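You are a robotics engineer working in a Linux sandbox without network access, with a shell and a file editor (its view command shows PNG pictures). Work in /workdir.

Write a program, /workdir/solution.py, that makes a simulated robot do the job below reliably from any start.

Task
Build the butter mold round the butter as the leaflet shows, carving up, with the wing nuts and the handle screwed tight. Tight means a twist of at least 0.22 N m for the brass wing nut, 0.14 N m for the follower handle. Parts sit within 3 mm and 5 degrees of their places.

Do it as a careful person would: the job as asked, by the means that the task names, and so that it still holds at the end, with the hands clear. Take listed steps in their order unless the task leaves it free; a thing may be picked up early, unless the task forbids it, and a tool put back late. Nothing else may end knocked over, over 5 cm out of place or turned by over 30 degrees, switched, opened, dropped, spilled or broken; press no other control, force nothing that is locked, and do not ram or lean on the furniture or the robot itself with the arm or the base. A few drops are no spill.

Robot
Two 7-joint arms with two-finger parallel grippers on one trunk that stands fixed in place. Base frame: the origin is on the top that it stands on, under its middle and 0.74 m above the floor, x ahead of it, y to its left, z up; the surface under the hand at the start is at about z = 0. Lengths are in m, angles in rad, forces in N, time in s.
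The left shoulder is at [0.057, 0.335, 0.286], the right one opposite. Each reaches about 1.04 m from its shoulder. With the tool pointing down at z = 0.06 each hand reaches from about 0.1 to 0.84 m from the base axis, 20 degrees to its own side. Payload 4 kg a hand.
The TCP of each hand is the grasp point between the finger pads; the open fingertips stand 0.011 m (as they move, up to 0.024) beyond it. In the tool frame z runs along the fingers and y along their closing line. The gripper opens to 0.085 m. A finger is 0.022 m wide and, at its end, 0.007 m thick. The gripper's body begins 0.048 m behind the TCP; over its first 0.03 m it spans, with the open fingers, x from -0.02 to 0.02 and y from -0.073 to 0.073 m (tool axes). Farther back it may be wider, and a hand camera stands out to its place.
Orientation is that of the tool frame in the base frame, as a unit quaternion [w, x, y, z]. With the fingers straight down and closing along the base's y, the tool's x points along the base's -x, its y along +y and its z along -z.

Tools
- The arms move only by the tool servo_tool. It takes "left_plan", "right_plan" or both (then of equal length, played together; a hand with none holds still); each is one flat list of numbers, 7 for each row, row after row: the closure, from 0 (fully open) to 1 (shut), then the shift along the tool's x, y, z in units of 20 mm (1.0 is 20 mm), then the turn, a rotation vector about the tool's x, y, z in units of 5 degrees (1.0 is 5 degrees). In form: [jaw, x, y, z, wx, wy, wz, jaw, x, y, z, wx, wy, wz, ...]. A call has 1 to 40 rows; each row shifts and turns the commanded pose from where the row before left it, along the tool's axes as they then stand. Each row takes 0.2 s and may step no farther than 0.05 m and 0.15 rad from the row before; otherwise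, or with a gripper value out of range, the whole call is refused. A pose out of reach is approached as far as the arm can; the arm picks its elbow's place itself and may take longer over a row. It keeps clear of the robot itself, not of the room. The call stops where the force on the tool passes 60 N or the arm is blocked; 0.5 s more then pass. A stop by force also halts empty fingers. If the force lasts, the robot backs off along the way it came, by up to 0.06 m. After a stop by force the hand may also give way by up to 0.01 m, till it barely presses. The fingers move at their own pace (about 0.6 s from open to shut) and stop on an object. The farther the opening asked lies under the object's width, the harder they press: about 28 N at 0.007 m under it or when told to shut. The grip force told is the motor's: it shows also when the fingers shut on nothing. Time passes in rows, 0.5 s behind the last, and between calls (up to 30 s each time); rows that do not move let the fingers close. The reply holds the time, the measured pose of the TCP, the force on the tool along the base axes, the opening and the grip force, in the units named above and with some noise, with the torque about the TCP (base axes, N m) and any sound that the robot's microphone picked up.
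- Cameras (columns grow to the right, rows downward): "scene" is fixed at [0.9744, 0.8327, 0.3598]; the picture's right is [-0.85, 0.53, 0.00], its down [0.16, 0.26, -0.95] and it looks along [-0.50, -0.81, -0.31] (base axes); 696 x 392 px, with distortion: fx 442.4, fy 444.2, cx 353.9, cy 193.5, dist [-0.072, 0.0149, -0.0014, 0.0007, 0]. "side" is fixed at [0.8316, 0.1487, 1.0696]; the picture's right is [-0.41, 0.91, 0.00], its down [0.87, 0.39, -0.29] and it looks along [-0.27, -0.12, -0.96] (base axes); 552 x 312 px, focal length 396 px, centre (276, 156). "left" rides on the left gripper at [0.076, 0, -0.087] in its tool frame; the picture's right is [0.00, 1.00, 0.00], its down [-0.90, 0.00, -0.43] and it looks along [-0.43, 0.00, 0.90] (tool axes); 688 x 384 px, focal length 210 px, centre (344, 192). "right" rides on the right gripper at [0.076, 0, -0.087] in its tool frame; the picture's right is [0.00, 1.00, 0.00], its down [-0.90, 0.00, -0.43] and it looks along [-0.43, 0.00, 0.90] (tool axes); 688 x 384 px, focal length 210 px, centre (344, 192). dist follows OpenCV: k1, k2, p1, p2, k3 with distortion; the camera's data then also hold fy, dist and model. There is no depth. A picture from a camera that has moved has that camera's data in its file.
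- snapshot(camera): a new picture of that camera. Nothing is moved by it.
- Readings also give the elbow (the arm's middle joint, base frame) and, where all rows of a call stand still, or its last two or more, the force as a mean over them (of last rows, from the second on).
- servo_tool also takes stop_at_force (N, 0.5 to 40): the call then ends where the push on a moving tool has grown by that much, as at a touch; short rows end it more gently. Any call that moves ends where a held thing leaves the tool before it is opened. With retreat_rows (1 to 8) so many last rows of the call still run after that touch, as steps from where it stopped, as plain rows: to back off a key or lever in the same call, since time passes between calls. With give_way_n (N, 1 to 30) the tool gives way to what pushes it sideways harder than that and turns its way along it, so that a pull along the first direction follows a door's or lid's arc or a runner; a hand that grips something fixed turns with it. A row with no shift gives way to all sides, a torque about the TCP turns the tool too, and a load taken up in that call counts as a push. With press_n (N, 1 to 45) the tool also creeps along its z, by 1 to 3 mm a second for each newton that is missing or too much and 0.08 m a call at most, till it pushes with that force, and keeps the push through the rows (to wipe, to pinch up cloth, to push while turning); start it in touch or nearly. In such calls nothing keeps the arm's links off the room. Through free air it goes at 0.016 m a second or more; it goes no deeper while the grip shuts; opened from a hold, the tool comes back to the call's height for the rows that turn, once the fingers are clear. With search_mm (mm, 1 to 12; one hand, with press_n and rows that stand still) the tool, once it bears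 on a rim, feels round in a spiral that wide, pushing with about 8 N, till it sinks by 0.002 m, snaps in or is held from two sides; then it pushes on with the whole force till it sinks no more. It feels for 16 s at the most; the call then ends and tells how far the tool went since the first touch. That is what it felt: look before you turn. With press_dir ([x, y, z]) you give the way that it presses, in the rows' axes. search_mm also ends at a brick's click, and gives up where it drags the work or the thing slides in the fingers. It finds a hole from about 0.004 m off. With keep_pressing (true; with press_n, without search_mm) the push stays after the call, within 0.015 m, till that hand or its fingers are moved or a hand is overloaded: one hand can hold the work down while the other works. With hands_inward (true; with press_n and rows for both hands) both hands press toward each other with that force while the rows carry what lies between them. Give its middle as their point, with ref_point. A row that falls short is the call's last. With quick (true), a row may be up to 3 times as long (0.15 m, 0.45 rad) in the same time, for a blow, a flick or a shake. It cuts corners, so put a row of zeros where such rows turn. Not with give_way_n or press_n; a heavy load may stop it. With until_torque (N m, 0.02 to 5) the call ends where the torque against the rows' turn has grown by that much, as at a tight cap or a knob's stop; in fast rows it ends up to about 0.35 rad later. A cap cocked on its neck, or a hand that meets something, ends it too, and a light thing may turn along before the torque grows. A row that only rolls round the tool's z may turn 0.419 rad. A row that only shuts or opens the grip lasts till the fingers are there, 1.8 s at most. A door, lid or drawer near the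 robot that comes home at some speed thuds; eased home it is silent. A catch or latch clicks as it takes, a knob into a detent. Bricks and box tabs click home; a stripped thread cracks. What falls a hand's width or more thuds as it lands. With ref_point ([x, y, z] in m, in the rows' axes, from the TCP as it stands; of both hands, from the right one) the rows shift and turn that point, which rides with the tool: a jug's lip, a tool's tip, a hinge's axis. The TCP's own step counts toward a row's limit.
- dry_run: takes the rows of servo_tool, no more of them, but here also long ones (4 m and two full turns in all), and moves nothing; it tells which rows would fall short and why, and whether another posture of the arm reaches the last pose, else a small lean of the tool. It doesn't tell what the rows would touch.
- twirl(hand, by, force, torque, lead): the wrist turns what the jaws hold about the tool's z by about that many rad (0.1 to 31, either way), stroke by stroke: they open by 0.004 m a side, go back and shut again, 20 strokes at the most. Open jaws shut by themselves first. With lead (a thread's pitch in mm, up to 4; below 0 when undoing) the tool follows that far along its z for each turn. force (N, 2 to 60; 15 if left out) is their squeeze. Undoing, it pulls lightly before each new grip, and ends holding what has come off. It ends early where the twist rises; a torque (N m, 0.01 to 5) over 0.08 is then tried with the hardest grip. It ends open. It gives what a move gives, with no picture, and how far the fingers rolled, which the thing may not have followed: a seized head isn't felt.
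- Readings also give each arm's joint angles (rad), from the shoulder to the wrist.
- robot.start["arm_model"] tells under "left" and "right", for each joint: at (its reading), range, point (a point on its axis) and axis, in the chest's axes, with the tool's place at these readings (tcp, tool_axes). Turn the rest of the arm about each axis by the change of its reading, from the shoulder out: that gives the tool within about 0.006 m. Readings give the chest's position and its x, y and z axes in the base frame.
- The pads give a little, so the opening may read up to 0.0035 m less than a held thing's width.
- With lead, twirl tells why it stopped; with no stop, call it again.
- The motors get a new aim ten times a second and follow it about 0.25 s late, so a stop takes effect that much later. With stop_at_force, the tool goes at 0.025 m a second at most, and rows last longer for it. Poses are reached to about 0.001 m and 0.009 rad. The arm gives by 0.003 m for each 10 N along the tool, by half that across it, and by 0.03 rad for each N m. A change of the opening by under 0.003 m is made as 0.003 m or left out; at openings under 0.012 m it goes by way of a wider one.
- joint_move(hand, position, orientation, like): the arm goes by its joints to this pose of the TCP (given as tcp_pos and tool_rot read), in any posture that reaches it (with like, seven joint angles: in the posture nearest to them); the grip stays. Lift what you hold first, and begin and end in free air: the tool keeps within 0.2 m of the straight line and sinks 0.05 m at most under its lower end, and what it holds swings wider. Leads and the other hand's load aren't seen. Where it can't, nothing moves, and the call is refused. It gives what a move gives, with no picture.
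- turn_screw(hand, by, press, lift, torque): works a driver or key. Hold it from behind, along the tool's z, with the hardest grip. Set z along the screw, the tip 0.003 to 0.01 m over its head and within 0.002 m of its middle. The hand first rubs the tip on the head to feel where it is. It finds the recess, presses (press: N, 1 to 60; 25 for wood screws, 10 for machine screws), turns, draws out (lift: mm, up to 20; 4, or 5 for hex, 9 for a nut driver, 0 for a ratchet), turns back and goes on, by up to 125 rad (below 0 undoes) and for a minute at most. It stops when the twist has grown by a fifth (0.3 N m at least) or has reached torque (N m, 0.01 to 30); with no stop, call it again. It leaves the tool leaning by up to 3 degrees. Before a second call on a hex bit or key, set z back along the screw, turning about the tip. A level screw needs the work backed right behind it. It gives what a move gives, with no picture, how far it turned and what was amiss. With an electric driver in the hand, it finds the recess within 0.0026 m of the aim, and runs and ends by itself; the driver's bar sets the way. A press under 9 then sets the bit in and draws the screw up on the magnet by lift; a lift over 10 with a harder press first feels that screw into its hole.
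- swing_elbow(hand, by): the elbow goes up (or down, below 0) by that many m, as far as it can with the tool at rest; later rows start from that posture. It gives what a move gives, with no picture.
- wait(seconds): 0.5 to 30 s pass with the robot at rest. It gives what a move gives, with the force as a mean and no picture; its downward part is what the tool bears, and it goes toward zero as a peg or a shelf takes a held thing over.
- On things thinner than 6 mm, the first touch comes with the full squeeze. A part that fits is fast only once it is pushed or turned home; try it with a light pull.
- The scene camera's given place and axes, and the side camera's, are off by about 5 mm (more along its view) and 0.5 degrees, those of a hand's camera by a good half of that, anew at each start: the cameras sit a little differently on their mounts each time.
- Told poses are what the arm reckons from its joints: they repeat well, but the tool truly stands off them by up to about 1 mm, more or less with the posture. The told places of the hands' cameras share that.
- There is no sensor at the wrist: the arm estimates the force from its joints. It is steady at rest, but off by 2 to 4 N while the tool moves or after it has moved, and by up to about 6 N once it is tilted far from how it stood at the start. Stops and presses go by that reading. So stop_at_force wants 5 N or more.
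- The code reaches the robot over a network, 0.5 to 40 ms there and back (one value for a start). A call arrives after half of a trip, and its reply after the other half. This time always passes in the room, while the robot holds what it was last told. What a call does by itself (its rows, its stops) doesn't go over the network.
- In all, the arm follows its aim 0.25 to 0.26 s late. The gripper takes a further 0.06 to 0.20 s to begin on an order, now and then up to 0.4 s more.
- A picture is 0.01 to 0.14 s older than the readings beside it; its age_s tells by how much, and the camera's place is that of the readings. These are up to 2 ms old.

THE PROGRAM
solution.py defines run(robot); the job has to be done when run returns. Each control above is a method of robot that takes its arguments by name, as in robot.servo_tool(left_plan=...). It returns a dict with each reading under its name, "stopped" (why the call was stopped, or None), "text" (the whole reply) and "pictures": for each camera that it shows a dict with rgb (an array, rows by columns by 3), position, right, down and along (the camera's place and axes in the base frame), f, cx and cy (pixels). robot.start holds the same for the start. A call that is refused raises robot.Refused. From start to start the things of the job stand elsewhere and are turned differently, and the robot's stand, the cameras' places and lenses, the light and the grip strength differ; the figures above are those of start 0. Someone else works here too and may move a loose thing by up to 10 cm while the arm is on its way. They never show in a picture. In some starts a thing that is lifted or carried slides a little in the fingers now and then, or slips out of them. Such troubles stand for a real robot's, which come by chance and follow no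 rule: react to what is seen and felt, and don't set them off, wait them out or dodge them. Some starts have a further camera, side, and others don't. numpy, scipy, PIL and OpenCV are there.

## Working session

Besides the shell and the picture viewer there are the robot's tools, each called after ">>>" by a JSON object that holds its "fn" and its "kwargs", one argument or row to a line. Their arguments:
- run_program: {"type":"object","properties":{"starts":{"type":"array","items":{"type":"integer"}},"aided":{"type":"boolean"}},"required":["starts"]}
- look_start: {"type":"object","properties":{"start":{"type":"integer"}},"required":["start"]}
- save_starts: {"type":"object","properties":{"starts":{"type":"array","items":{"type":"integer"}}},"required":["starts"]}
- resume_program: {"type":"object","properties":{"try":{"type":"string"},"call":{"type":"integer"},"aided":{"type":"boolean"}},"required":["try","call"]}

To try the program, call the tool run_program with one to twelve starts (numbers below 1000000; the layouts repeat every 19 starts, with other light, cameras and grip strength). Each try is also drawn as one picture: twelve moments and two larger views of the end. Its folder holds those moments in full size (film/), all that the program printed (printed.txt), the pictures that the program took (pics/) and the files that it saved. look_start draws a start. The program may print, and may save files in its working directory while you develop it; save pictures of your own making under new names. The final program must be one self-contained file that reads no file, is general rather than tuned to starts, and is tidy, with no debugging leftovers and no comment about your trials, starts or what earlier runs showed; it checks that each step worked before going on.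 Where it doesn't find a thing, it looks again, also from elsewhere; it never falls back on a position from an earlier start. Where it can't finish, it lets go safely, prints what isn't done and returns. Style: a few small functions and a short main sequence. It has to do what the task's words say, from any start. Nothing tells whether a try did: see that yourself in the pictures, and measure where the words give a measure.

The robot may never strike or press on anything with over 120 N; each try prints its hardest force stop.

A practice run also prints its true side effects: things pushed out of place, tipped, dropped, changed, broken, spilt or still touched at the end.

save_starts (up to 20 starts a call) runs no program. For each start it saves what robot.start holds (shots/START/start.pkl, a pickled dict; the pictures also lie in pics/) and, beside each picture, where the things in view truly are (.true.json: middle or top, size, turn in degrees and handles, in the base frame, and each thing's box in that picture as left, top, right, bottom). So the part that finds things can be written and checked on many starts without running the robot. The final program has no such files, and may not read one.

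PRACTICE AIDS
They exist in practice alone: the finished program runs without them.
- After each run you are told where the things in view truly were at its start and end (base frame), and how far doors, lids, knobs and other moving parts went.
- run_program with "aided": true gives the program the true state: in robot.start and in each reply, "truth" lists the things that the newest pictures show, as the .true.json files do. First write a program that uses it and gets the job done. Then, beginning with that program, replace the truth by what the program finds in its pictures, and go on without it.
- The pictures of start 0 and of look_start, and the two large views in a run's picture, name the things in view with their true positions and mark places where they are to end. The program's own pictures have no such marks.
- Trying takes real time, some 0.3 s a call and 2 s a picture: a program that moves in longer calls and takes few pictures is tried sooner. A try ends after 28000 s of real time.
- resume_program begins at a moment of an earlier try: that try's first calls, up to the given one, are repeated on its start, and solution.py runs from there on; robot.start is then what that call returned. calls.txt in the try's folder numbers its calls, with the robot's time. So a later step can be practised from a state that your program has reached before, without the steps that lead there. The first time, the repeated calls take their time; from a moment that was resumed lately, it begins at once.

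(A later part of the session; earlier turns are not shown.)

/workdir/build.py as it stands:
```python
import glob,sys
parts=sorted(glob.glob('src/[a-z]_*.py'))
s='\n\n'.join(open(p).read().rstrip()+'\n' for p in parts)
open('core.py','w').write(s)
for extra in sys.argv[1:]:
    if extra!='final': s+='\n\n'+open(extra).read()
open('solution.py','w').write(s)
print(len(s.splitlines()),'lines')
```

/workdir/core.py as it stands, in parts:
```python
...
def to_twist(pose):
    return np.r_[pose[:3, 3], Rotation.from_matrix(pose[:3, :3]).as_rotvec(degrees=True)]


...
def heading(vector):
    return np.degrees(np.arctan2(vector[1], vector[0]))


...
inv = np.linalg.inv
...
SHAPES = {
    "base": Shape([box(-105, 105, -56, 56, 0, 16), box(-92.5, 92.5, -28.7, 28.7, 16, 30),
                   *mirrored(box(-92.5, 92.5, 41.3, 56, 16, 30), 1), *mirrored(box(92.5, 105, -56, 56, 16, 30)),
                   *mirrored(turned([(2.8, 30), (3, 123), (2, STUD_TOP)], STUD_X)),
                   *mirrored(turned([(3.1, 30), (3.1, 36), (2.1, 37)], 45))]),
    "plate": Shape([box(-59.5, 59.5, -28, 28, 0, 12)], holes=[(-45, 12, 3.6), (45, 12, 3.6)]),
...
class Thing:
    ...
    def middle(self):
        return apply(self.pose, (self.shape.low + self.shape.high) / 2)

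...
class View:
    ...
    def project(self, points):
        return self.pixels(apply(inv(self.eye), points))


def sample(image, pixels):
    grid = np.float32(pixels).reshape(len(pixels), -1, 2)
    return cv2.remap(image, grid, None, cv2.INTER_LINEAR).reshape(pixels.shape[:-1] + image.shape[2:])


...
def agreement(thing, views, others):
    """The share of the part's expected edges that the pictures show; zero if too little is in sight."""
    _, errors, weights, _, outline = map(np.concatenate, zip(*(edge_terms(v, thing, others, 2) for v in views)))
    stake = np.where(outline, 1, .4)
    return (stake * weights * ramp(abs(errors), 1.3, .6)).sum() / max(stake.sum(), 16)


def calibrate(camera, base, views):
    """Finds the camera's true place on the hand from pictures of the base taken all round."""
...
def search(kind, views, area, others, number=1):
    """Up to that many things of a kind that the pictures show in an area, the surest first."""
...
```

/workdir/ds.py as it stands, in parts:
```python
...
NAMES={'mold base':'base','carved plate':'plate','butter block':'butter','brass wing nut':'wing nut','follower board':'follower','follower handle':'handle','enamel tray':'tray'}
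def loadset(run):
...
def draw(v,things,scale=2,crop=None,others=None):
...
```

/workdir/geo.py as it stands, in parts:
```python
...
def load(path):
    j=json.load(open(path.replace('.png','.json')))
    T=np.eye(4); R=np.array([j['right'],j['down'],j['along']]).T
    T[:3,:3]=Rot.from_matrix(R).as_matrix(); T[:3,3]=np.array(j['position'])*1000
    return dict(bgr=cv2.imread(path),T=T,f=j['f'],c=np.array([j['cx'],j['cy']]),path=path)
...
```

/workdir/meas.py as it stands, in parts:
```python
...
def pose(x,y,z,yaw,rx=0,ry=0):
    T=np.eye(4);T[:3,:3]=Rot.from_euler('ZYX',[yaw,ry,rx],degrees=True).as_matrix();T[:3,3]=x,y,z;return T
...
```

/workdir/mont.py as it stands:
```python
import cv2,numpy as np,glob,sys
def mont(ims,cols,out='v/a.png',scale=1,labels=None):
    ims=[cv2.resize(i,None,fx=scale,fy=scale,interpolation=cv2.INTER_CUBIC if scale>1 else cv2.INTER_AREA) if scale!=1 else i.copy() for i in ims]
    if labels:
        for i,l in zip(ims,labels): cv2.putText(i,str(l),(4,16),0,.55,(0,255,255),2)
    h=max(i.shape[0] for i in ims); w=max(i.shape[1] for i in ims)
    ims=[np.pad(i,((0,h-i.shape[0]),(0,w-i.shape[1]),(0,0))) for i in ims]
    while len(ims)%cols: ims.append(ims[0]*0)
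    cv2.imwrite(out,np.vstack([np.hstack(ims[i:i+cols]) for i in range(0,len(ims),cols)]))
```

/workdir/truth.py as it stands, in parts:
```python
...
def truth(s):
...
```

```bash
cd /workdir; cat src/b_vision.py; cat ds.py; cat explib.py; cat truth.py
```

```text
# ---------------------------------------------------------------- things and the gripper

class Thing:
    def __init__(self, kind, pose):
        self.kind, self.pose = kind, pose

    @property
    def shape(self):
        return SHAPES[self.kind]

    @property
    def middle(self):
        return apply(self.pose, (self.shape.low + self.shape.high) / 2)

    @property
    def upright(self):
        return self.pose[2, 2] > .9


def finger_reach(opening):
    """How far the fingertips stand beyond the TCP: they move on an arc as they close."""
    return np.sqrt(57.5 ** 2 - (opening / 2 - 5.65) ** 2) - 33.3


def gripper_pieces(opening):
    """Pads, finger backs, links and palm in the tool frame."""
    pad, tip = opening / 2, finger_reach(opening)
    link = np.vstack([box(-15, 15, pad + 3, pad + 20, tip - 52, tip - 40), box(-20, 20, 5, 62 + pad / 4, -80, -62)])
    back = np.vstack([box(-11, 11, pad + 6, pad + 11, tip - 20, tip - 17), box(-13, 13, pad + 6, pad + 19, tip - 45, tip - 38)])
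    return [*mirrored(box(-11, 11, pad, pad + 7, tip - 38, tip), 1), *mirrored(back, 1), *mirrored(link, 1),
            box(-20, 20, -42, 42, -70, -48), box(-38, 38, -43, 43, -150, -70)]


# ---------------------------------------------------------------- pictures

class View:
    """One picture of a hand camera, with the pose that the tool had."""

    def __init__(self, picture, tool, opening, camera):
        self.picture, self.tool, self.camera = picture, tool, camera
        self.rgb = cv2.GaussianBlur(picture["rgb"].astype(np.float32), (0, 0), .6)
        self.focal = np.array([picture["f"], picture.get("fy", picture["f"])])
        self.centre = np.array([picture["cx"], picture["cy"]]) - .5
        self.clear = np.pad(np.ones(np.subtract(self.rgb.shape[:2], 8), np.float32), 4)
        for piece in gripper_pieces(opening):
            outline = self.pixels(apply(inv(camera.mount), piece))
            outline = cv2.convexHull(outline.round().astype(np.int32))
            cv2.fillConvexPoly(self.clear, outline, 0)
        self.clear = cv2.erode(self.clear, np.ones((5, 5)))

    @property
    def eye(self):
        return self.tool @ self.camera.mount

    def pixels(self, seen):
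        """Where points, given in the camera's frame, appear."""
        flat = seen[..., :2] / np.maximum(seen[..., 2:], 5)
        if "dist" in self.picture:
            k1, k2 = self.picture["dist"][:2]
            r2 = np.minimum((flat ** 2).sum(-1, keepdims=True), 4)
            flat = flat * (1 + k1 * r2 + k2 * r2 ** 2)
        return flat * self.focal + self.centre

    def project(self, points):
        return self.pixels(apply(inv(self.eye), points))


def sample(image, pixels):
    grid = np.float32(pixels).reshape(len(pixels), -1, 2)
    return cv2.remap(image, grid, None, cv2.INTER_LINEAR).reshape(pixels.shape[:-1] + image.shape[2:])


def ramp(value, zero, one):
    return np.clip((value - zero) / (one - zero), 0, 1)


def likeness(kind, rgb, table_hue):
    """How well colours suit a kind of thing, from 0 to 1. Pale things may be burnt out to white."""
    hue, saturation, value = np.moveaxis(cv2.cvtColor(rgb / 255, cv2.COLOR_RGB2HSV), -1, 0)
    if kind in ("plate", "yoke", "handle"):
        return ramp(hue, table_hue - 1.5, table_hue - 4.5) * ramp(saturation, .3, .42) * ramp(value, .12, .2)
    if kind == "wing nut":
        return ramp(hue, table_hue + 4, table_hue + 9) * ramp(hue, 80, 66) * ramp(saturation, .36, .52)
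    if kind == "tray":
        return ramp(saturation, .35, .22)
    pale = ramp(hue, table_hue + 2, table_hue + 7) * ramp(hue, 85, 70) * ramp(saturation, .1, .2) * ramp(value, .3, .5)
    return np.maximum(pale, ramp(value, .93, .98))


# ---------------------------------------------------------------- fitting a part's edges

def visible_edges(view, thing, others):
    """The part's edge samples that the picture should show: base frame points, pixels and normals."""
    shape, eye = thing.shape, view.eye[:3, 3]
    local_eye = apply(inv(thing.pose), eye)
    rays = local_eye - shape.points
    front_a, front_b = (rays * shape.face_a).sum(1) > 0, (rays * shape.face_b).sum(1) > 0
    sharp = (shape.face_a * shape.face_b).sum(1) < .3
    outline = front_a != front_b
    index = np.flatnonzero(outline | (front_a & sharp))
    index = index[~shape.hides(local_eye, shape.points[index])]
    points = apply(thing.pose, shape.points[index])
    pixels = view.project(points)
    if not len(index):
        return points, pixels, pixels, outline[index]
    along = unit(view.project(points + shape.tangents[index] @ thing.pose[:3, :3].T) - pixels)
    normals = along[:, ::-1] * (1, -1)
    keep = sample(view.clear, pixels) > .99
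    for other in others:
        if other is not thing and other.kind != "tray" and apart(other.pose, thing.pose) < 260:
            back = inv(other.pose)
            keep &= ~other.shape.hides(apply(back, eye), apply(back, points))
    offsets = pixels[None] - pixels[:, None]
    across, lengthwise = (abs((offsets * d[:, None]).sum(-1)) for d in (normals, along))
    crowded = (across > .7) & (across < 2.8) & (lengthwise < 2.2) & (outline[index][None] | ~outline[index][:, None])
    keep &= ~crowded.any(1)
    return points[keep], pixels[keep], normals[keep], outline[index][keep]


def edge_offsets(view, pixels, normals, reach):
    """For each sample: how far along its normal the best edge lies, and that edge's contrast."""
    steps = np.arange(-reach - 2, reach + 2.01, .25)
    along = normals[:, ::-1] * (1, -1)
    line = pixels[:, None] + steps[:, None] * normals[:, None]
    before, on, after = (sample(view.rgb, line + side * along[:, None]) for side in (-1.2, 0, 1.2))
    profile = (before + on + after) / 3
    contrast = np.linalg.norm(profile[:, 8:] - profile[:, :-8], axis=-1)
    slant = np.linalg.norm(after - before, axis=-1)[:, 4:-4]
    steps, rows = steps[4:-4], np.arange(len(pixels))
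    peak = (contrast >= np.roll(contrast, 1, 1)) & (contrast > np.roll(contrast, -1, 1)) & (slant < .6 * contrast + 3)
    merit = peak * (abs(steps) <= reach) * np.sqrt(contrast) * np.exp(-.5 * (steps / reach) ** 2)
    best = np.clip(merit.argmax(1), 2, len(steps) - 3)
    a, b, c = (contrast[rows, best + k] for k in (-2, 0, 2))
    fine = np.clip(.25 * (a - c) / np.minimum(a - 2 * b + c, -1e-6), -.3, .3)
    return steps[best] + fine, b * (merit.max(1) > 0)


def edge_terms(view, thing, others, reach):
    """Points, their pixel errors, weights and the errors' gradients in the base frame."""
    points, pixels, normals, outline = visible_edges(view, thing, others)
    if not len(points):
        return points, np.zeros(0), np.zeros(0), points, outline
    offsets, contrast = edge_offsets(view, pixels, normals, reach)
    slopes = np.stack([((view.project(points + step) - pixels) * normals).sum(1) for step in np.eye(3)], 1)
    return points, offsets, ramp(contrast, 7, 22), slopes, outline


def twist_rows(axes, points, slopes):
    """The errors' gradients by a shift and turn about the given axes."""
    local, slopes = apply(inv(axes), points), slopes @ axes[:3, :3]
    return np.hstack([slopes, np.radians(np.cross(local, slopes))])


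def robust_step(rows, errors, weights, prior, so_far, scale):
    """A weighted least squares step that ignores stray edges and heeds the prior spreads."""
    step = np.zeros(len(prior))
    for softness in (2, 1.4, 1, 1):
        w = weights / (1 + ((errors - rows @ step) / (scale * softness)) ** 2) ** 2 / EDGE_NOISE ** 2
        step = np.linalg.solve((rows.T * w) @ rows + np.diag(prior ** -2.), (rows.T * w) @ errors - so_far * prior ** -2.)
    return step


EDGE_NOISE = 1.2
RESTING = np.array([30, 30, 3, .15, .15, 20])


def fit(thing, views, others, prior=RESTING, axes=None, reaches=(5, 3, 2, 1.5)):
    """Returns the thing moved onto the pictures' edges. The prior spreads refer to the given axes."""
    axes = frame(*thing.middle) if axes is None else axes
    others = [other for other in others if other is not thing]
    moved, twist = Thing(thing.kind, thing.pose), np.zeros(6)
    for reach in reaches:
        points, errors, weights, slopes, _ = map(np.concatenate, zip(*(edge_terms(v, moved, others, reach) for v in views)))
        rows = twist_rows(axes @ frame(*twist[:3]), points, slopes)
        twist += robust_step(rows, errors, weights, np.asarray(prior, float), twist, reach / 2.5)
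        moved.pose = axes @ from_twist(twist) @ inv(axes) @ thing.pose
    return moved


def agreement(thing, views, others):
    """The share of the part's expected edges that the pictures show; zero if too little is in sight."""
    _, errors, weights, _, outline = map(np.concatenate, zip(*(edge_terms(v, thing, others, 2) for v in views)))
    stake = np.where(outline, 1, .4)
    return (stake * weights * ramp(abs(errors), 1.3, .6)).sum() / max(stake.sum(), 16)


def calibrate(camera, base, views):
    """Finds the camera's true place on the hand from pictures of the base taken all round."""
    prior, total = np.array([30, 30, .5, .05, .05, 20, 3, 3, 3, .4, .4, .4]), np.zeros(12)
    axes, base_before, mount_before = frame(*base.middle), base.pose, camera.mount
    for reach in (7, 5, 3, 2, 1.5, 1.5):
        terms = []
        for view in views:
            points, errors, weights, slopes, _ = edge_terms(view, base, [], reach)
            terms.append((np.hstack([twist_rows(axes, points, slopes), -twist_rows(view.eye, points, slopes)]),
                          errors, weights))
        total += robust_step(*map(np.concatenate, zip(*terms)), prior, total, reach / 2.5)
        base.pose = axes @ from_twist(total[:6]) @ inv(axes) @ base_before
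        camera.mount = mount_before @ from_twist(total[6:])


# ---------------------------------------------------------------- searching for a part

CELL = 1.5

# The ways in which each kind may rest: the pose at no turn, and the height at which its outline is sharpest.
RESTS = {
    "base": [(frame(), 30)],
    "tray": [(frame(), 18)],
    "plate": [(frame(z=12), 24), (frame(z=2), 14)],
    "butter": [(frame(z=4), 56)],
    "side board": [(frame(z=4), 88)],
    "end board": [(frame(z=4), 74)],
    "yoke": [(frame(z=2), 34)],
    "wing nut": [(frame(z=3), 15), (frame(y=10, z=10, roll=90), 11), (frame(z=24, roll=180), 16)],
    "follower": [(frame(z=12), 28), (frame(z=2), 18)],
    "handle": [(frame(y=26, z=15, roll=85), 18), (frame(z=2), 44)],
}


def plan_picture(kind, views, xs, ys, height):
    """The pictures laid on a level plane: two channels of edge direction and one of colour likeness."""
    grid = np.stack([*np.meshgrid(xs, ys), np.full((len(ys), len(xs)), height)], -1)
    total, count = 0, 0
    for view in views:
        pixels = view.project(grid)
        flat, clear = sample(view.rgb, pixels), sample(view.clear, pixels)[..., None]
        gx, gy = (cv2.Sobel(flat, -1, *order) / 4 for order in ((1, 0), (0, 1)))
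        cos2, sin2, power = (gx * gx - gy * gy).sum(-1), 2 * (gx * gy).sum(-1), (gx * gx + gy * gy).sum(-1)
        total += clear * np.stack([cos2 / (power + 900), sin2 / (power + 900),
                                   likeness(kind, flat, view.camera.table_hue)], -1)
        count += clear
    return cv2.GaussianBlur(np.float32(total / np.maximum(count, 1)), (0, 0), .8)


def outline_from_above(shape, pose, height):
    """Edge points and their directions near a height, as seen from above."""
    eye = apply(inv(pose), (0, 0, 2000))
    front_a, front_b = ((faces @ unit(eye)) > .05 for faces in (shape.face_a, shape.face_b))
    points, tangents = apply(pose, shape.points), shape.tangents @ pose[:3, :3].T
    keep = (front_a != front_b) & ~shape.hides(eye, shape.points) & (abs(tangents[:, 2]) < .8)
    keep &= abs(points[:, 2] - height) < 10
    return points[keep, :2], np.arctan2(tangents[keep, 1], tangents[keep, 0])


def template(kind, rest, height, yaw):
    """What plan_picture should look like round the part."""
    shape, pose = SHAPES[kind], frame(yaw=yaw) @ rest
    corners = [apply(pose, piece)[:, :2] / CELL for piece in shape.pieces]
    half = int(abs(np.vstack(corners)).max()) + 5
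    cos2, sin2, inner = np.zeros((3, 2 * half + 1, 2 * half + 1), np.float32)
    points, directions = outline_from_above(shape, pose, height)
    cols, rows = (points / CELL + half).round().astype(int).T
    np.add.at(cos2, (rows, cols), -np.cos(2 * directions) / len(points))
    np.add.at(sin2, (rows, cols), -np.sin(2 * directions) / len(points))
    for piece in corners:
        cv2.fillConvexPoly(inner, cv2.convexHull(np.int32((piece + half) * 16)), 1, shift=4)
    rim = cv2.dilate(inner, np.ones((7, 7))) - cv2.dilate(inner, np.ones((3, 3)))
    return cos2, sin2, .6 * inner / inner.sum() - .3 * rim / rim.sum()


def candidates(kind, views, area, number):
    """The most likely poses of a kind of part within an area (x0, x1, y0, y1)."""
    size = np.linalg.norm(SHAPES[kind].high - SHAPES[kind].low)
    xs, ys = (np.arange(low - size / 2, high + size / 2, CELL) for low, high in (area[:2], area[2:]))
    inside = ((ys >= area[2]) & (ys <= area[3]))[:, None] & (xs >= area[0]) & (xs <= area[1])
    for rest, height in RESTS[kind]:
        channels = cv2.split(plan_picture(kind, views, xs, ys, height))
        one_sided = kind == "side board" or abs(rest[2, 2]) < .9
        best, best_yaw = np.full(inside.shape, -9.), np.zeros(inside.shape)
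        for yaw in np.arange(0, 360 if one_sided else 180, min(10, 400 / size)):
            kernels = template(kind, rest, height, yaw)
            score = sum(cv2.filter2D(c, -1, k, borderType=cv2.BORDER_CONSTANT) for c, k in zip(channels, kernels))
            best_yaw[score > best] = yaw
            best = np.maximum(best, score)
        best[~inside] = -9
        for _ in range(number):
            row, col = np.unravel_index(best.argmax(), best.shape)
            if best[row, col] > .25:
                yield frame(xs[col], ys[row], 0, best_yaw[row, col]) @ rest
            best[max(row - 6, 0):row + 7, max(col - 6, 0):col + 7] = -9


def colour_agreement(thing, views):
    """How well the colours just inside the part's upper edges suit it."""
    points = apply(thing.pose, thing.shape.points - 2 * unit(thing.shape.face_a + thing.shape.face_b))
    points = points[points[:, 2] >= np.median(points[:, 2])]
    total = count = 0
    for view in views:
        pixels = view.project(points)[None]
        clear = sample(view.clear, pixels)
        total += (clear * likeness(thing.kind, sample(view.rgb, pixels), view.camera.table_hue)).sum()
        count += clear.sum()
    return total / max(count, 1)


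def overlap(a, b):
    """Whether two things would take up the same room."""
    return "tray" not in (a.kind, b.kind) and any(
        p.shape.distance(apply(inv(p.pose) @ q.pose, np.vstack([q.shape.points, apply(inv(q.pose), q.middle)]))).min() < -2.5
        for p, q in ((a, b), (b, a))) or a.kind == b.kind == "tray" and apart(a.pose, b.pose) < 200


def search(kind, views, area, others, number=1):
    """Up to that many things of a kind that the pictures show in an area, the surest first."""
    scored = []
    for pose in candidates(kind, views, area, number + 3):
        for yaw in (0, 180) if kind == "side board" else (0,):
            thing = fit(Thing(kind, pose @ frame(yaw=yaw)), views, others, LOOSE)
            scored.append((agreement(thing, views, others) * min(1, .3 + colour_agreement(thing, views)), thing))
    found = []
    for score, thing in sorted(scored, key=lambda pair: -pair[0]):
        thing.score = score
        if score > SURE and len(found) < number and not any(overlap(thing, other) for other in found + others):
            found.append(thing)
    return found


LOOSE = np.array([30, 30, 3, 1.5, 1.5, 20])
SURE = .2
import pickle,glob,numpy as np,cv2,time
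from core import *
from mont import mont
np.set_printoptions(precision=2,suppress=True,linewidth=200)
class Cam: pass
NAMES={'mold base':'base','carved plate':'plate','butter block':'butter','brass wing nut':'wing nut','follower board':'follower','follower handle':'handle','enamel tray':'tray'}
def loadset(run):
    log=pickle.load(open(run+'/log.pkl','rb'))[:16];cams={};V=[]
    def told(e):
        j=e['pic'];T=np.eye(4);T[:3,:3]=Rotation.from_matrix(np.array([j['right'],j['down'],j['along']]).T).as_matrix();T[:3,3]=j['position']*1000;return T
    for e in log:
        tool=np.eye(4);tool[:3,:3]=e['R'];tool[:3,3]=e['t']
        if e['hand'] not in cams:
            c=cams[e['hand']]=Cam();c.mount=inv(tool)@told(e);c.told=c.mount.copy();c.table_hue=26
        c=cams[e['hand']];tool[:3,:3]=(told(e)@inv(c.told))[:3,:3]
        v=View(e['pic'],tool,e['w']*1000,c);v.tag=e['tag'];v.hand=e['hand'];V.append(v)
    return V,cams
def draw(v,things,scale=2,crop=None,others=None):
    im=cv2.resize(v.picture['rgb'][...,::-1],None,fx=scale,fy=scale,interpolation=cv2.INTER_CUBIC);U=[]
    for t in things:
        P,u,n,o=visible_edges(v,t,others or things)
        if not len(P): continue
        e,c=edge_offsets(v,u,n,2);U.append(u)
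        for a,b,k in zip(u,e,c): cv2.circle(im,tuple(((a+.5)*scale).astype(int)),1,(255,0,0) if abs(b)<.8 and k>12 else (0,0,255),-1)
    if crop and U:
        u=np.vstack(U);lo=(np.maximum(u.min(0)-crop,0)*scale).astype(int);hi=((u.max(0)+crop)*scale).astype(int);im=im[lo[1]:hi[1],lo[0]:hi[0]]
    return im
import numpy as np, cv2, pickle, time
from scipy.spatial.transform import Rotation as Rot
np.set_printoptions(precision=2,suppress=True,linewidth=200)
def Rz(a): return Rot.from_rotvec([0,0,np.radians(a)]).as_matrix()
def Ry(a): return Rot.from_rotvec([0,np.radians(a),0]).as_matrix()
DOWN=np.diag([-1.,1,-1])
CAM=np.array([76,0,-87.]); AL=np.array([-.43,0,.9028])
LOG=[]
class Arm:
    def __init__(s,robot,h):
        s.robot=robot;s.h=h;s.r=robot.start;s.jaw=0;s.yaw=0;s.tilt=0
    def pose(s):
        q=s.r[s.h+'_tool_rot'];return Rot.from_quat([*q[1:],q[0]]).as_matrix(),np.array(s.r[s.h+'_tcp_pos'])*1000
    def go(s,p,yaw=None,tilt=None,jaw=None,step=30,**kw):
        yaw=s.yaw if yaw is None else yaw; tilt=s.tilt if tilt is None else tilt
        if jaw is not None: s.jaw=jaw
        R,p0=s.pose();p=np.array(p,float);pp=p0
        n=int(max(1,np.ceil(np.linalg.norm(p-p0)/step),np.ceil((abs(yaw-s.yaw)+abs(tilt-s.tilt))/7.5)))
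        rows=[]
        for i in range(1,n+1):
            t=i/n;Rn=Rz(s.yaw+(yaw-s.yaw)*t)@Ry(-(s.tilt+(tilt-s.tilt)*t))@DOWN;pn=p0+(p-p0)*t
            rows.append([s.jaw,*(R.T@(pn-pp)/20),*(np.degrees(Rot.from_matrix(R.T@Rn).as_rotvec())/5)]);R,pp=Rn,pn
        for i in range(0,n,40):
            t0=time.time()
            s.r=s.robot.servo_tool(**{s.h+'_plan':[float(x) for r in rows[i:i+40] for x in r]},**kw)
        s.yaw,s.tilt=yaw,tilt
        Rm,pm=s.pose()
        print(s.h,'go',p,yaw,tilt,'err',pm-p,np.degrees(Rot.from_matrix(Rm@R.T).as_rotvec()),s.r['stopped'],s.r[s.h+'_joint angles'],list(s.r.get('pictures',{})),'F',s.r[s.h+'_force'],'w',s.r[s.h+'_grip_width'],'t',s.r['t'])
    def snap(s,tag=''):
        s.r=s.robot.wait(seconds=.5)
        p=s.robot.snapshot(camera=s.h)['pictures'][s.h]
        R,t=s.pose()
        print('   snap',tag,t,R.T@(p['position']*1000-t),R.T@p['along']*100)
        LOG.append(dict(tag=tag,hand=s.h,pic=dict(p),R=R,t=t,w=s.r[s.h+'_grip_width']))
    def look(s,target,dist,yaw,tilt,tag='',via=None):
        R=Rz(yaw)@Ry(-tilt)@DOWN
        p=np.array(target)-R@AL*dist-R@CAM
        if via:
            p0=s.pose()[1];s.go([p0[0],p0[1],via]);s.go([p[0],p[1],via],yaw,tilt)
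        s.go(p,yaw,tilt);s.snap(tag)
def save(): pickle.dump(LOG,open('log.pkl','wb'))
import json,glob
def truth(s):
    out=[]
    for c in ['side','scene','left','right']:
        try: d=json.load(open(f'shots/{s}/pics/000_{c}.true.json'))
        except: continue
        for t in d['things']:
            if not any(o['name']==t['name'] and o['centre']==t['centre'] for o in out): out.append(t)
    return sorted(out,key=lambda t:t['name'])
```

View /workdir/start0/pics/000_scene.png

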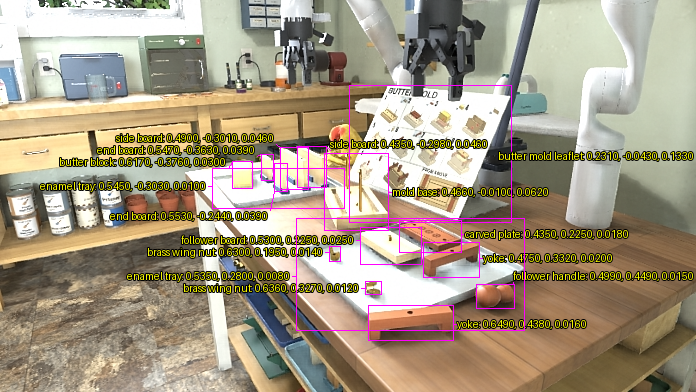

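```bash
cd /workdir; cat mont.py; python -c "
from truth import *
for t in truth(1): print(t)
"; ls runs runs/007_start1 runs/007_start1/pics | head -80; cat solution.py | tail -30
```

```text
import cv2,numpy as np,glob,sys
def mont(ims,cols,out='v/a.png',scale=1,labels=None):
    ims=[cv2.resize(i,None,fx=scale,fy=scale,interpolation=cv2.INTER_CUBIC if scale>1 else cv2.INTER_AREA) if scale!=1 else i.copy() for i in ims]
    if labels:
        for i,l in zip(ims,labels): cv2.putText(i,str(l),(4,16),0,.55,(0,255,255),2)
    h=max(i.shape[0] for i in ims); w=max(i.shape[1] for i in ims)
    ims=[np.pad(i,((0,h-i.shape[0]),(0,w-i.shape[1]),(0,0))) for i in ims]
    while len(ims)%cols: ims.append(ims[0]*0)
    cv2.imwrite(out,np.vstack([np.hstack(ims[i:i+cols]) for i in range(0,len(ims),cols)]))
{'name': 'brass wing nut', 'centre': [0.58, 0.145, 0.014], 'size': [0.036, 0.016, 0.02], 'yaw': 90.0, 'tilt': 0, 'foot_top_z': [0.004, 0.024], 'box': [351, 141, 363, 147]}
{'name': 'brass wing nut', 'centre': [0.548, 0.235, 0.012], 'size': [0.036, 0.016, 0.02], 'yaw': 144.0, 'tilt': 90, 'foot_top_z': [0.004, 0.02], 'box': [376, 115, 385, 128]}
{'name': 'butter block', 'centre': [0.568, -0.346, 0.03], 'size': [0.11, 0.052, 0.052], 'yaw': 90.0, 'tilt': 0, 'foot_top_z': [0.004, 0.056], 'box': [167, 198, 215, 233]}
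{'name': 'butter mold leaflet', 'centre': [0.194, -0.041, 0.133], 'size': [0.42, 0.193, 0.265], 'yaw': 91.0, 'tilt': 0, 'foot_top_z': [0.0, 0.265], 'box': [131, 0, 320, 96]}
{'name': 'carved plate', 'centre': [0.385, 0.175, 0.018], 'size': [0.119, 0.056, 0.012], 'yaw': 90.0, 'tilt': 0, 'foot_top_z': [0.012, 0.024], 'box': [313, 64, 360, 95]}
{'name': 'enamel tray', 'centre': [0.485, 0.23, 0.008], 'size': [0.28, 0.3, 0.016], 'yaw': 90.0, 'tilt': 0, 'foot_top_z': [0.0, 0.016], 'box': [303, 52, 436, 169]}
{'name': 'enamel tray', 'centre': [0.478, -0.347, 0.01], 'size': [0.28, 0.3, 0.02], 'yaw': 90.0, 'tilt': 0, 'foot_top_z': [0.0, 0.02], 'box': [113, 131, 247, 255]}
{'name': 'end board', 'centre': [0.483, -0.407, 0.039], 'size': [0.065, 0.012, 0.07], 'yaw': 90.0, 'tilt': 0, 'foot_top_z': [0.004, 0.074], 'box': [142, 188, 172, 203]}
{'name': 'end board', 'centre': [0.483, -0.287, 0.039], 'size': [0.065, 0.012, 0.07], 'yaw': 90.0, 'tilt': 0, 'foot_top_z': [0.004, 0.074], 'box': [184, 169, 212, 184]}
{'name': 'follower board', 'centre': [0.48, 0.175, 0.025], 'size': [0.119, 0.056, 0.026], 'yaw': 90.0, 'tilt': 0, 'foot_top_z': [0.012, 0.038], 'box': [327, 89, 375, 125]}
{'name': 'follower handle', 'centre': [0.604, 0.394, 0.015], 'size': [0.032, 0.032, 0.053], 'yaw': 19.0, 'tilt': 85, 'foot_top_z': [-0.003, 0.034], 'box': [431, 106, 451, 125]}
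{'name': 'mold base', 'centre': [0.49, -0.017, 0.062], 'size': [0.21, 0.112, 0.124], 'yaw': 179.0, 'tilt': 0, 'foot_top_z': [0.0, 0.124], 'box': [257, 96, 324, 182]}
{'name': 'side board', 'centre': [0.368, -0.348, 0.046], 'size': [0.184, 0.012, 0.084], 'yaw': 90.0, 'tilt': 0, 'foot_top_z': [0.004, 0.088], 'box': [122, 136, 192, 164]}
{'name': 'side board', 'centre': [0.423, -0.347, 0.046], 'size': [0.184, 0.012, 0.084], 'yaw': 90.0, 'tilt': 0, 'foot_top_z': [0.004, 0.088], 'box': [131, 148, 203, 182]}
{'name': 'yoke', 'centre': [0.425, 0.282, 0.02], 'size': [0.018, 0.112, 0.032], 'yaw': 90.0, 'tilt': 0, 'foot_top_z': [0.004, 0.036], 'box': [365, 54, 390, 94]}
{'name': 'yoke', 'centre': [0.442, 0.367, 0.018], 'size': [0.018, 0.112, 0.032], 'yaw': -161.0, 'tilt': 2, 'foot_top_z': [0.0, 0.036], 'box': [389, 50, 425, 84]}
runs:
002_start0
003_start0
004_start0
005_start0
006_start0
007_start1
007_start10
007_start2
007_start3
007_start4
007_start5
007_start6
007_start7
007_start8
007_start9

runs/007_start1:
calls.txt
film
film.png
log.pkl
pics
printed.txt
solution.py

runs/007_start1/pics:
000_left.json
000_left.png
000_right.json
000_right.png
000_scene.json
000_scene.png
000_side.json
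000_side.png
003_left.json
003_left.png
007_left.json
007_left.png
010_left.json
010_left.png
014_left.json
014_left.png
017_right.json
017_right.png
021_right.json
021_right.png
024_right.json
024_right.png
028_right.json
028_right.png
032_left.json
032_left.png
036_left.json
036_left.png
039_left.json
039_left.png
043_left.json
043_left.png
048_right.json
048_right.png
052_right.json
052_right.png
056_right.json
056_right.png
060_right.json
060_right.png
        clear = sample(view.clear, pixels)
        total += (clear * likeness(thing.kind, sample(view.rgb, pixels), view.camera.table_hue)).sum()
        count += clear.sum()
    return total / max(count, 1)


def overlap(a, b):
    """Whether two things would take up the same room."""
    return "tray" not in (a.kind, b.kind) and any(
        p.shape.distance(apply(inv(p.pose) @ q.pose, np.vstack([q.shape.points, apply(inv(q.pose), q.middle)]))).min() < -2.5
        for p, q in ((a, b), (b, a))) or a.kind == b.kind == "tray" and apart(a.pose, b.pose) < 200


def search(kind, views, area, others, number=1):
    """Up to that many things of a kind that the pictures show in an area, the surest first."""
    scored = []
    for pose in candidates(kind, views, area, number + 3):
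        for yaw in (0, 180) if kind == "side board" else (0,):
            thing = fit(Thing(kind, pose @ frame(yaw=yaw)), views, others, LOOSE)
            scored.append((agreement(thing, views, others) * min(1, .3 + colour_agreement(thing, views)), thing))
    found = []
    for score, thing in sorted(scored, key=lambda pair: -pair[0]):
        thing.score = score
        if score > SURE and len(found) < number and not any(overlap(thing, other) for other in found + others):
            found.append(thing)
    return found


LOOSE = np.array([30, 30, 3, 1.5, 1.5, 20])
SURE = .2
```

```bash
cd /workdir; cat > t_search.py <<'E'
import sys
from ds import *
from truth import truth
import core
def table_hue(views):
    hs=[]
    for v in views:
        g=np.stack([*np.meshgrid(np.arange(360,680,5.),np.arange(-560,560,5.)),np.zeros((224,64))],-1)
        px=v.project(g);h,s,val=np.moveaxis(cv2.cvtColor(sample(v.rgb,px)/255,cv2.COLOR_RGB2HSV),-1,0)
        ok=(sample(v.clear,px)>.9)&(s>.22)&(val>.25)&(val<.95)&(h<60)
        hs.append(h[ok])
    return np.median(np.concatenate(hs))
def tr(s):
    out=[]
    for t in truth(s):
        k=NAMES.get(t['name'],t['name'])
        if k in SHAPES: out.append((k,np.array(t['centre'])*1000,t['yaw'],t['tilt']))
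    return out
def report(things,s):
    T=tr(s)
    for t in things:
        c=[(np.linalg.norm(t.middle-p),p,y,ti) for k,p,y,ti in T if k==t.kind]
        d,p,y,ti=min(c,key=lambda a:a[0])
        print('   %-10s'%t.kind,'score %.2f'%t.score,'mid',t.middle.round(1),'err',(t.middle-p).round(1),'yaw %.1f'%heading(t.pose[:,0]),y,'tilt %.1f'%np.degrees(np.arccos(t.pose[2,2])),ti,'BAD' if d>4 else '')
    for k in SHAPES:
        if sum(t.kind==k for t in things)!=sum(t[0]==k for t in T): print('   MISSING',k)
if __name__=='__main__':
  for s in map(int,sys.argv[1:]):
    V,cams=loadset(f'runs/007_start{s}')
    for h in cams: cams[h].table_hue=table_hue([v for v in V if v.hand==h])
    t0=time.process_time()
    print('start',s,{h:round(cams[h].table_hue,1) for h in cams})
    base=search('base',[V[i] for i in (0,4)],(380,640,-150,150),[])[0]
    print('  base',base.score,base.middle,time.process_time()-t0)
    for h,vs in (('left',V[8:12]),('right',V[12:16])):
        calibrate(cams[h],base,vs);print('  cal',h,to_twist(inv(cams[h].told)@cams[h].mount),base.middle,heading(base.pose[:,0]),agreement(base,vs,[]))
    things=[base]
    for kind,n,side in (('tray',1,1),('tray',1,-1),('side board',2,-1),('butter',1,-1),('end board',2,-1),('plate',1,1),('follower',1,1),('yoke',2,1),('handle',1,1),('wing nut',2,1)):
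        t1=time.process_time()
        vs=V[:4] if side>0 else V[4:8]
        things+=search(kind,vs,(300,720,60,580) if side>0 else (300,720,-560,-60),things,n)
        print('  ',kind,'%.1f'%(time.process_time()-t1),end='')
    print();report(things,s)
    pickle.dump([(t.kind,t.pose) for t in things],open(f'v/things{s}.pkl','wb'))
    mont([draw(v,things,1.5) for v in V[:8:2]],2)
E
python build.py; python t_search.py 1 2
```

```text
478 lines
start 1 {'left': np.float32(27.3), 'right': np.float32(28.1)}
  base 0.7772232502421768 [494.17 -15.96  64.45] 6.038010377000001
  cal left [-1.59  1.52 -3.33  0.72  0.31  0.28] [490.12 -18.11  63.01] 178.51781808867824 0.9052792894292347
  cal right [-2.88  2.94  6.7   0.49  0.32 -0.21] [490.4  -18.04  62.18] 178.81213948360343 0.8805632258294882
   tray 8.8   tray 9.7   side board 7.1   butter 2.0   end board 1.3   plate 2.9   follower 3.5   yoke 1.7   handle 2.2   wing nut 2.5
   base       score 0.78 mid [490.4 -18.   62.2] err [ 0.4 -1.   0.2] yaw 178.8 179.0 tilt 1.1 0 
   tray       score 0.74 mid [483.4 232.3   6. ] err [-1.6  2.3 -2. ] yaw -0.0 90.0 tilt 0.6 0 
   tray       score 0.66 mid [ 477.6 -349.2    6.8] err [-0.4 -2.2 -3.2] yaw 0.2 90.0 tilt 1.1 0 
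   side board score 0.60 mid [ 424.8 -348.    46.5] err [ 1.8 -1.   0.5] yaw 90.6 90.0 tilt 0.8 0 
   side board score 0.59 mid [ 424.4 -347.9   46.4] err [ 1.4 -0.9  0.4] yaw -89.8 90.0 tilt 0.5 0 
   butter     score 0.79 mid [ 569.7 -347.7   28.9] err [ 1.7 -1.7 -1.1] yaw 90.7 90.0 tilt 0.1 0 
   end board  score 0.63 mid [ 485.4 -407.9   40.1] err [ 2.4 -0.9  1.1] yaw 89.9 90.0 tilt 0.2 0 
   end board  score 0.52 mid [ 484.2 -287.7   38.8] err [ 1.2 -0.7 -0.2] yaw 89.2 90.0 tilt 1.0 0 
   plate      score 0.96 mid [385.4 175.   19.8] err [0.4 0.  1.8] yaw 90.2 90.0 tilt 0.0 0 
   follower   score 0.93 mid [480.4 174.5  25.9] err [ 0.4 -0.5  0.9] yaw 90.0 90.0 tilt 0.6 0 
   yoke       score 0.88 mid [442.3 366.9  20.6] err [ 0.3 -0.1  2.6] yaw 108.5 -161.0 tilt 1.6 2 
   yoke       score 0.87 mid [442.3 366.9  20.6] err [ 0.3 -0.1  2.6] yaw 108.5 -161.0 tilt 1.6 2 
   handle     score 0.66 mid [603.8 393.3  17.4] err [-0.2 -0.7  2.4] yaw -70.6 19.0 tilt 84.9 85 
   wing nut   score 0.73 mid [580.1 144.6  13.8] err [ 0.1 -0.4 -0.2] yaw 90.8 90.0 tilt 0.2 0 
   wing nut   score 0.66 mid [548.7 234.4  13.1] err [ 0.7 -0.6  1.1] yaw 142.4 144.0 tilt 89.8 90 
start 2 {'left': np.float32(26.1), 'right': np.float32(26.8)}
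  base 0.8727161619025395 [427.6  -69.25  58.57] 5.430537137000002
  cal left [ 2.21  1.41 -0.5   0.02 -0.21 -0.19] [428.66 -68.57  60.32] 25.232738525070328 0.896491217297316
  cal right [ 0.17 -0.28  2.77  0.12  0.22 -0.05] [428.9  -68.85  61.43] 25.44613134243944 0.9517146909864598
   tray 9.5   tray 10.0   side board 7.0   butter 1.8   end board 1.3   plate 3.2   follower 3.8   yoke 1.7   handle 2.3   wing nut 2.3
   base       score 0.87 mid [428.9 -68.8  61.4] err [ 0.9 -0.8 -0.6] yaw 25.4 25.0 tilt 0.3 0 
   tray       score 0.83 mid [486.  228.3   5.8] err [ 1.  -1.7 -2.2] yaw -0.0 90.0 tilt 0.3 0 
   tray       score 0.73 mid [ 495.4 -356.4    5.6] err [-0.6 -2.4 -4.4] yaw 176.0 86.0 tilt 0.8 0 BAD
   side board score 0.73 mid [ 387.9 -346.4   51.3] err [ 1.9 -0.4  5.3] yaw 86.1 86.0 tilt 0.7 0 BAD
   side board score 0.72 mid [ 442.  -350.9   47.1] err [ 1.  -0.9  1.1] yaw -94.0 86.0 tilt 0.6 0 
   butter     score 0.83 mid [ 586.6 -361.8   28.4] err [ 0.6 -1.8 -1.6] yaw 86.0 86.0 tilt 0.9 0 
   plate      score 0.93 mid [386.  174.6  16.8] err [ 1.  -0.4 -1.2] yaw 90.4 90.0 tilt 0.6 0 
   follower   score 0.91 mid [480.9 173.8  22.4] err [ 0.9 -1.2 -2.6] yaw 90.1 90.0 tilt 0.3 0 
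   yoke       score 0.86 mid [407.5 321.2  17.9] err [ 0.5 -0.8 -2.1] yaw 24.8 -65.0 tilt 0.3 0 
   yoke       score 0.82 mid [534.3 390.7  15.7] err [ 0.3 -0.3 -2.3] yaw 131.4 41.0 tilt 2.1 2 
   handle     score 0.85 mid [400.9 444.9  15.1] err [ 0.9 -1.1  0.1] yaw 145.2 -36.0 tilt 84.8 83 
   wing nut   score 0.47 mid [542.7 258.9  10.5] err [ 0.7 -2.1 -1.5] yaw 79.0 77.0 tilt 90.2 90 
   wing nut   score 0.45 mid [580.7 144.   11.4] err [ 0.7 -1.  -2.6] yaw 91.8 90.0 tilt 0.0 0 
   MISSING end board
```

```bash
cd /workdir; python -c "
import pickle,numpy as np
s=pickle.load(open('shots/1/start.pkl','rb'))
print([k for k in s])
for h in ('left','right'):
    m=s['arm_model'][h]
    for k,v in m.items():
        if k=='joints':
            for j in v: print(j)
        else: print(k,v)
"; grep -h "go" runs/007_start1/printed.txt | cut -c1-210 | sed -n '1,40p' | awk 'NR%3==1'; head -5 runs/007_start1/calls.txt | cut -c1-200
```

```text
['stopped', 'text', 't', 'left_tcp_pos', 'left_tool_rot', 'left_force', 'left_torque', 'left_grip_width', 'left_finger_force', 'left_joint angles', 'left_elbow', 'right_tcp_pos', 'right_tool_rot', 'right_force', 'right_torque', 'right_grip_width', 'right_finger_force', 'right_joint angles', 'right_elbow', 'chest position', 'chest axes', 'pictures', 'arm_model']
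at [-0.12427, 0.27594, -0.6634, 1.616, 0.17471, 1.30987, 2.57593]
range [[-3.05433, 3.05433], [-2.19911, 2.19911], [-3.05433, 3.05433], [0.03491, 2.53073], [-3.05433, 3.05433], [-2.04204, 2.04204], [-3.05433, 3.05433]]
point [[0.06, 0.33, -0.1283], [0.0593, 0.3353, 0.0], [0.1154, 0.3488, 0.2025], [0.1692, 0.3504, 0.4059], [0.3361, 0.237, 0.3532], [0.4223, 0.182, 0.3259], [0.4223, 0.1818, 0.1584]]
axis [[0.0, 0.0, -1.0], [-0.124, 0.9923, 0.0], [0.2704, 0.0338, 0.9621], [0.4902, 0.8553, -0.1678], [0.8155, -0.518, -0.258], [0.5362, 0.8441, 0.0001], [0.0001, 0.0001, -1.0]]
slides [False, False, False, False, False, False, False]
tcp [0.4223, 0.1819, 0.0164]
tool_axes [[-1.0, 0.0004, -0.0001], [0.0004, 1.0, 0.0001], [0.0001, 0.0001, -1.0]]
at [-0.16005, 0.31276, -0.77545, 1.53467, 0.22026, 1.38422, 2.50943]
range [[-3.05433, 3.05433], [-2.19911, 2.19911], [-3.05433, 3.05433], [0.03491, 2.53073], [-3.05433, 3.05433], [-2.04204, 2.04204], [-3.05433, 3.05433]]
point [[0.06, -0.33, -0.1283], [0.0591, -0.3353, 0.0], [0.122, -0.3519, 0.2002], [0.1825, -0.3571, 0.4018], [0.3442, -0.2309, 0.3645], [0.4281, -0.1692, 0.3449], [0.428, -0.169, 0.1774]]
axis [[0.0, 0.0, 1.0], [0.1593, 0.9872, 0.0], [-0.3037, 0.049, -0.9515], [-0.5437, 0.8111, 0.2154], [-0.7928, -0.5806, 0.1852], [-0.5908, 0.8068, 0.0006], [0.0002, -0.0007, 1.0]]
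slides [False, False, False, False, False, False, False]
tcp [0.428, -0.1689, 0.0354]
tool_axes [[-1.0, 0.0002, 0.0002], [0.0002, 1.0, 0.0007], [-0.0002, 0.0007, -1.0]]
1 1.6 s servo_tool
2 2.6 s wait
3 2.6 s snapshot
4 4.2 s servo_tool
5 5.2 s wait
```

```bash
cd /workdir; python - <<'E'
import cv2
from mont import mont
a=cv2.imread('runs/007_start1/pics/000_scene.png');b=cv2.imread('runs/007_start2/pics/000_scene.png')
import glob
f=sorted(glob.glob('runs/007_start1/film/*'));print(f)
mont([a[0:200,230:560],b[0:200,230:560]],1,scale=3)
E
```

```text
['runs/007_start1/film/00_0s.png', 'runs/007_start1/film/01_5s.png', 'runs/007_start1/film/02_11s.png', 'runs/007_start1/film/03_17s.png', 'runs/007_start1/film/04_22s.png', 'runs/007_start1/film/05_27s.png', 'runs/007_start1/film/06_37s.png', 'runs/007_start1/film/07_46s.png', 'runs/007_start1/film/08_55s.png', 'runs/007_start1/film/09_61s.png', 'runs/007_start1/film/10_67s.png', 'runs/007_start1/film/11_71s.png']
```

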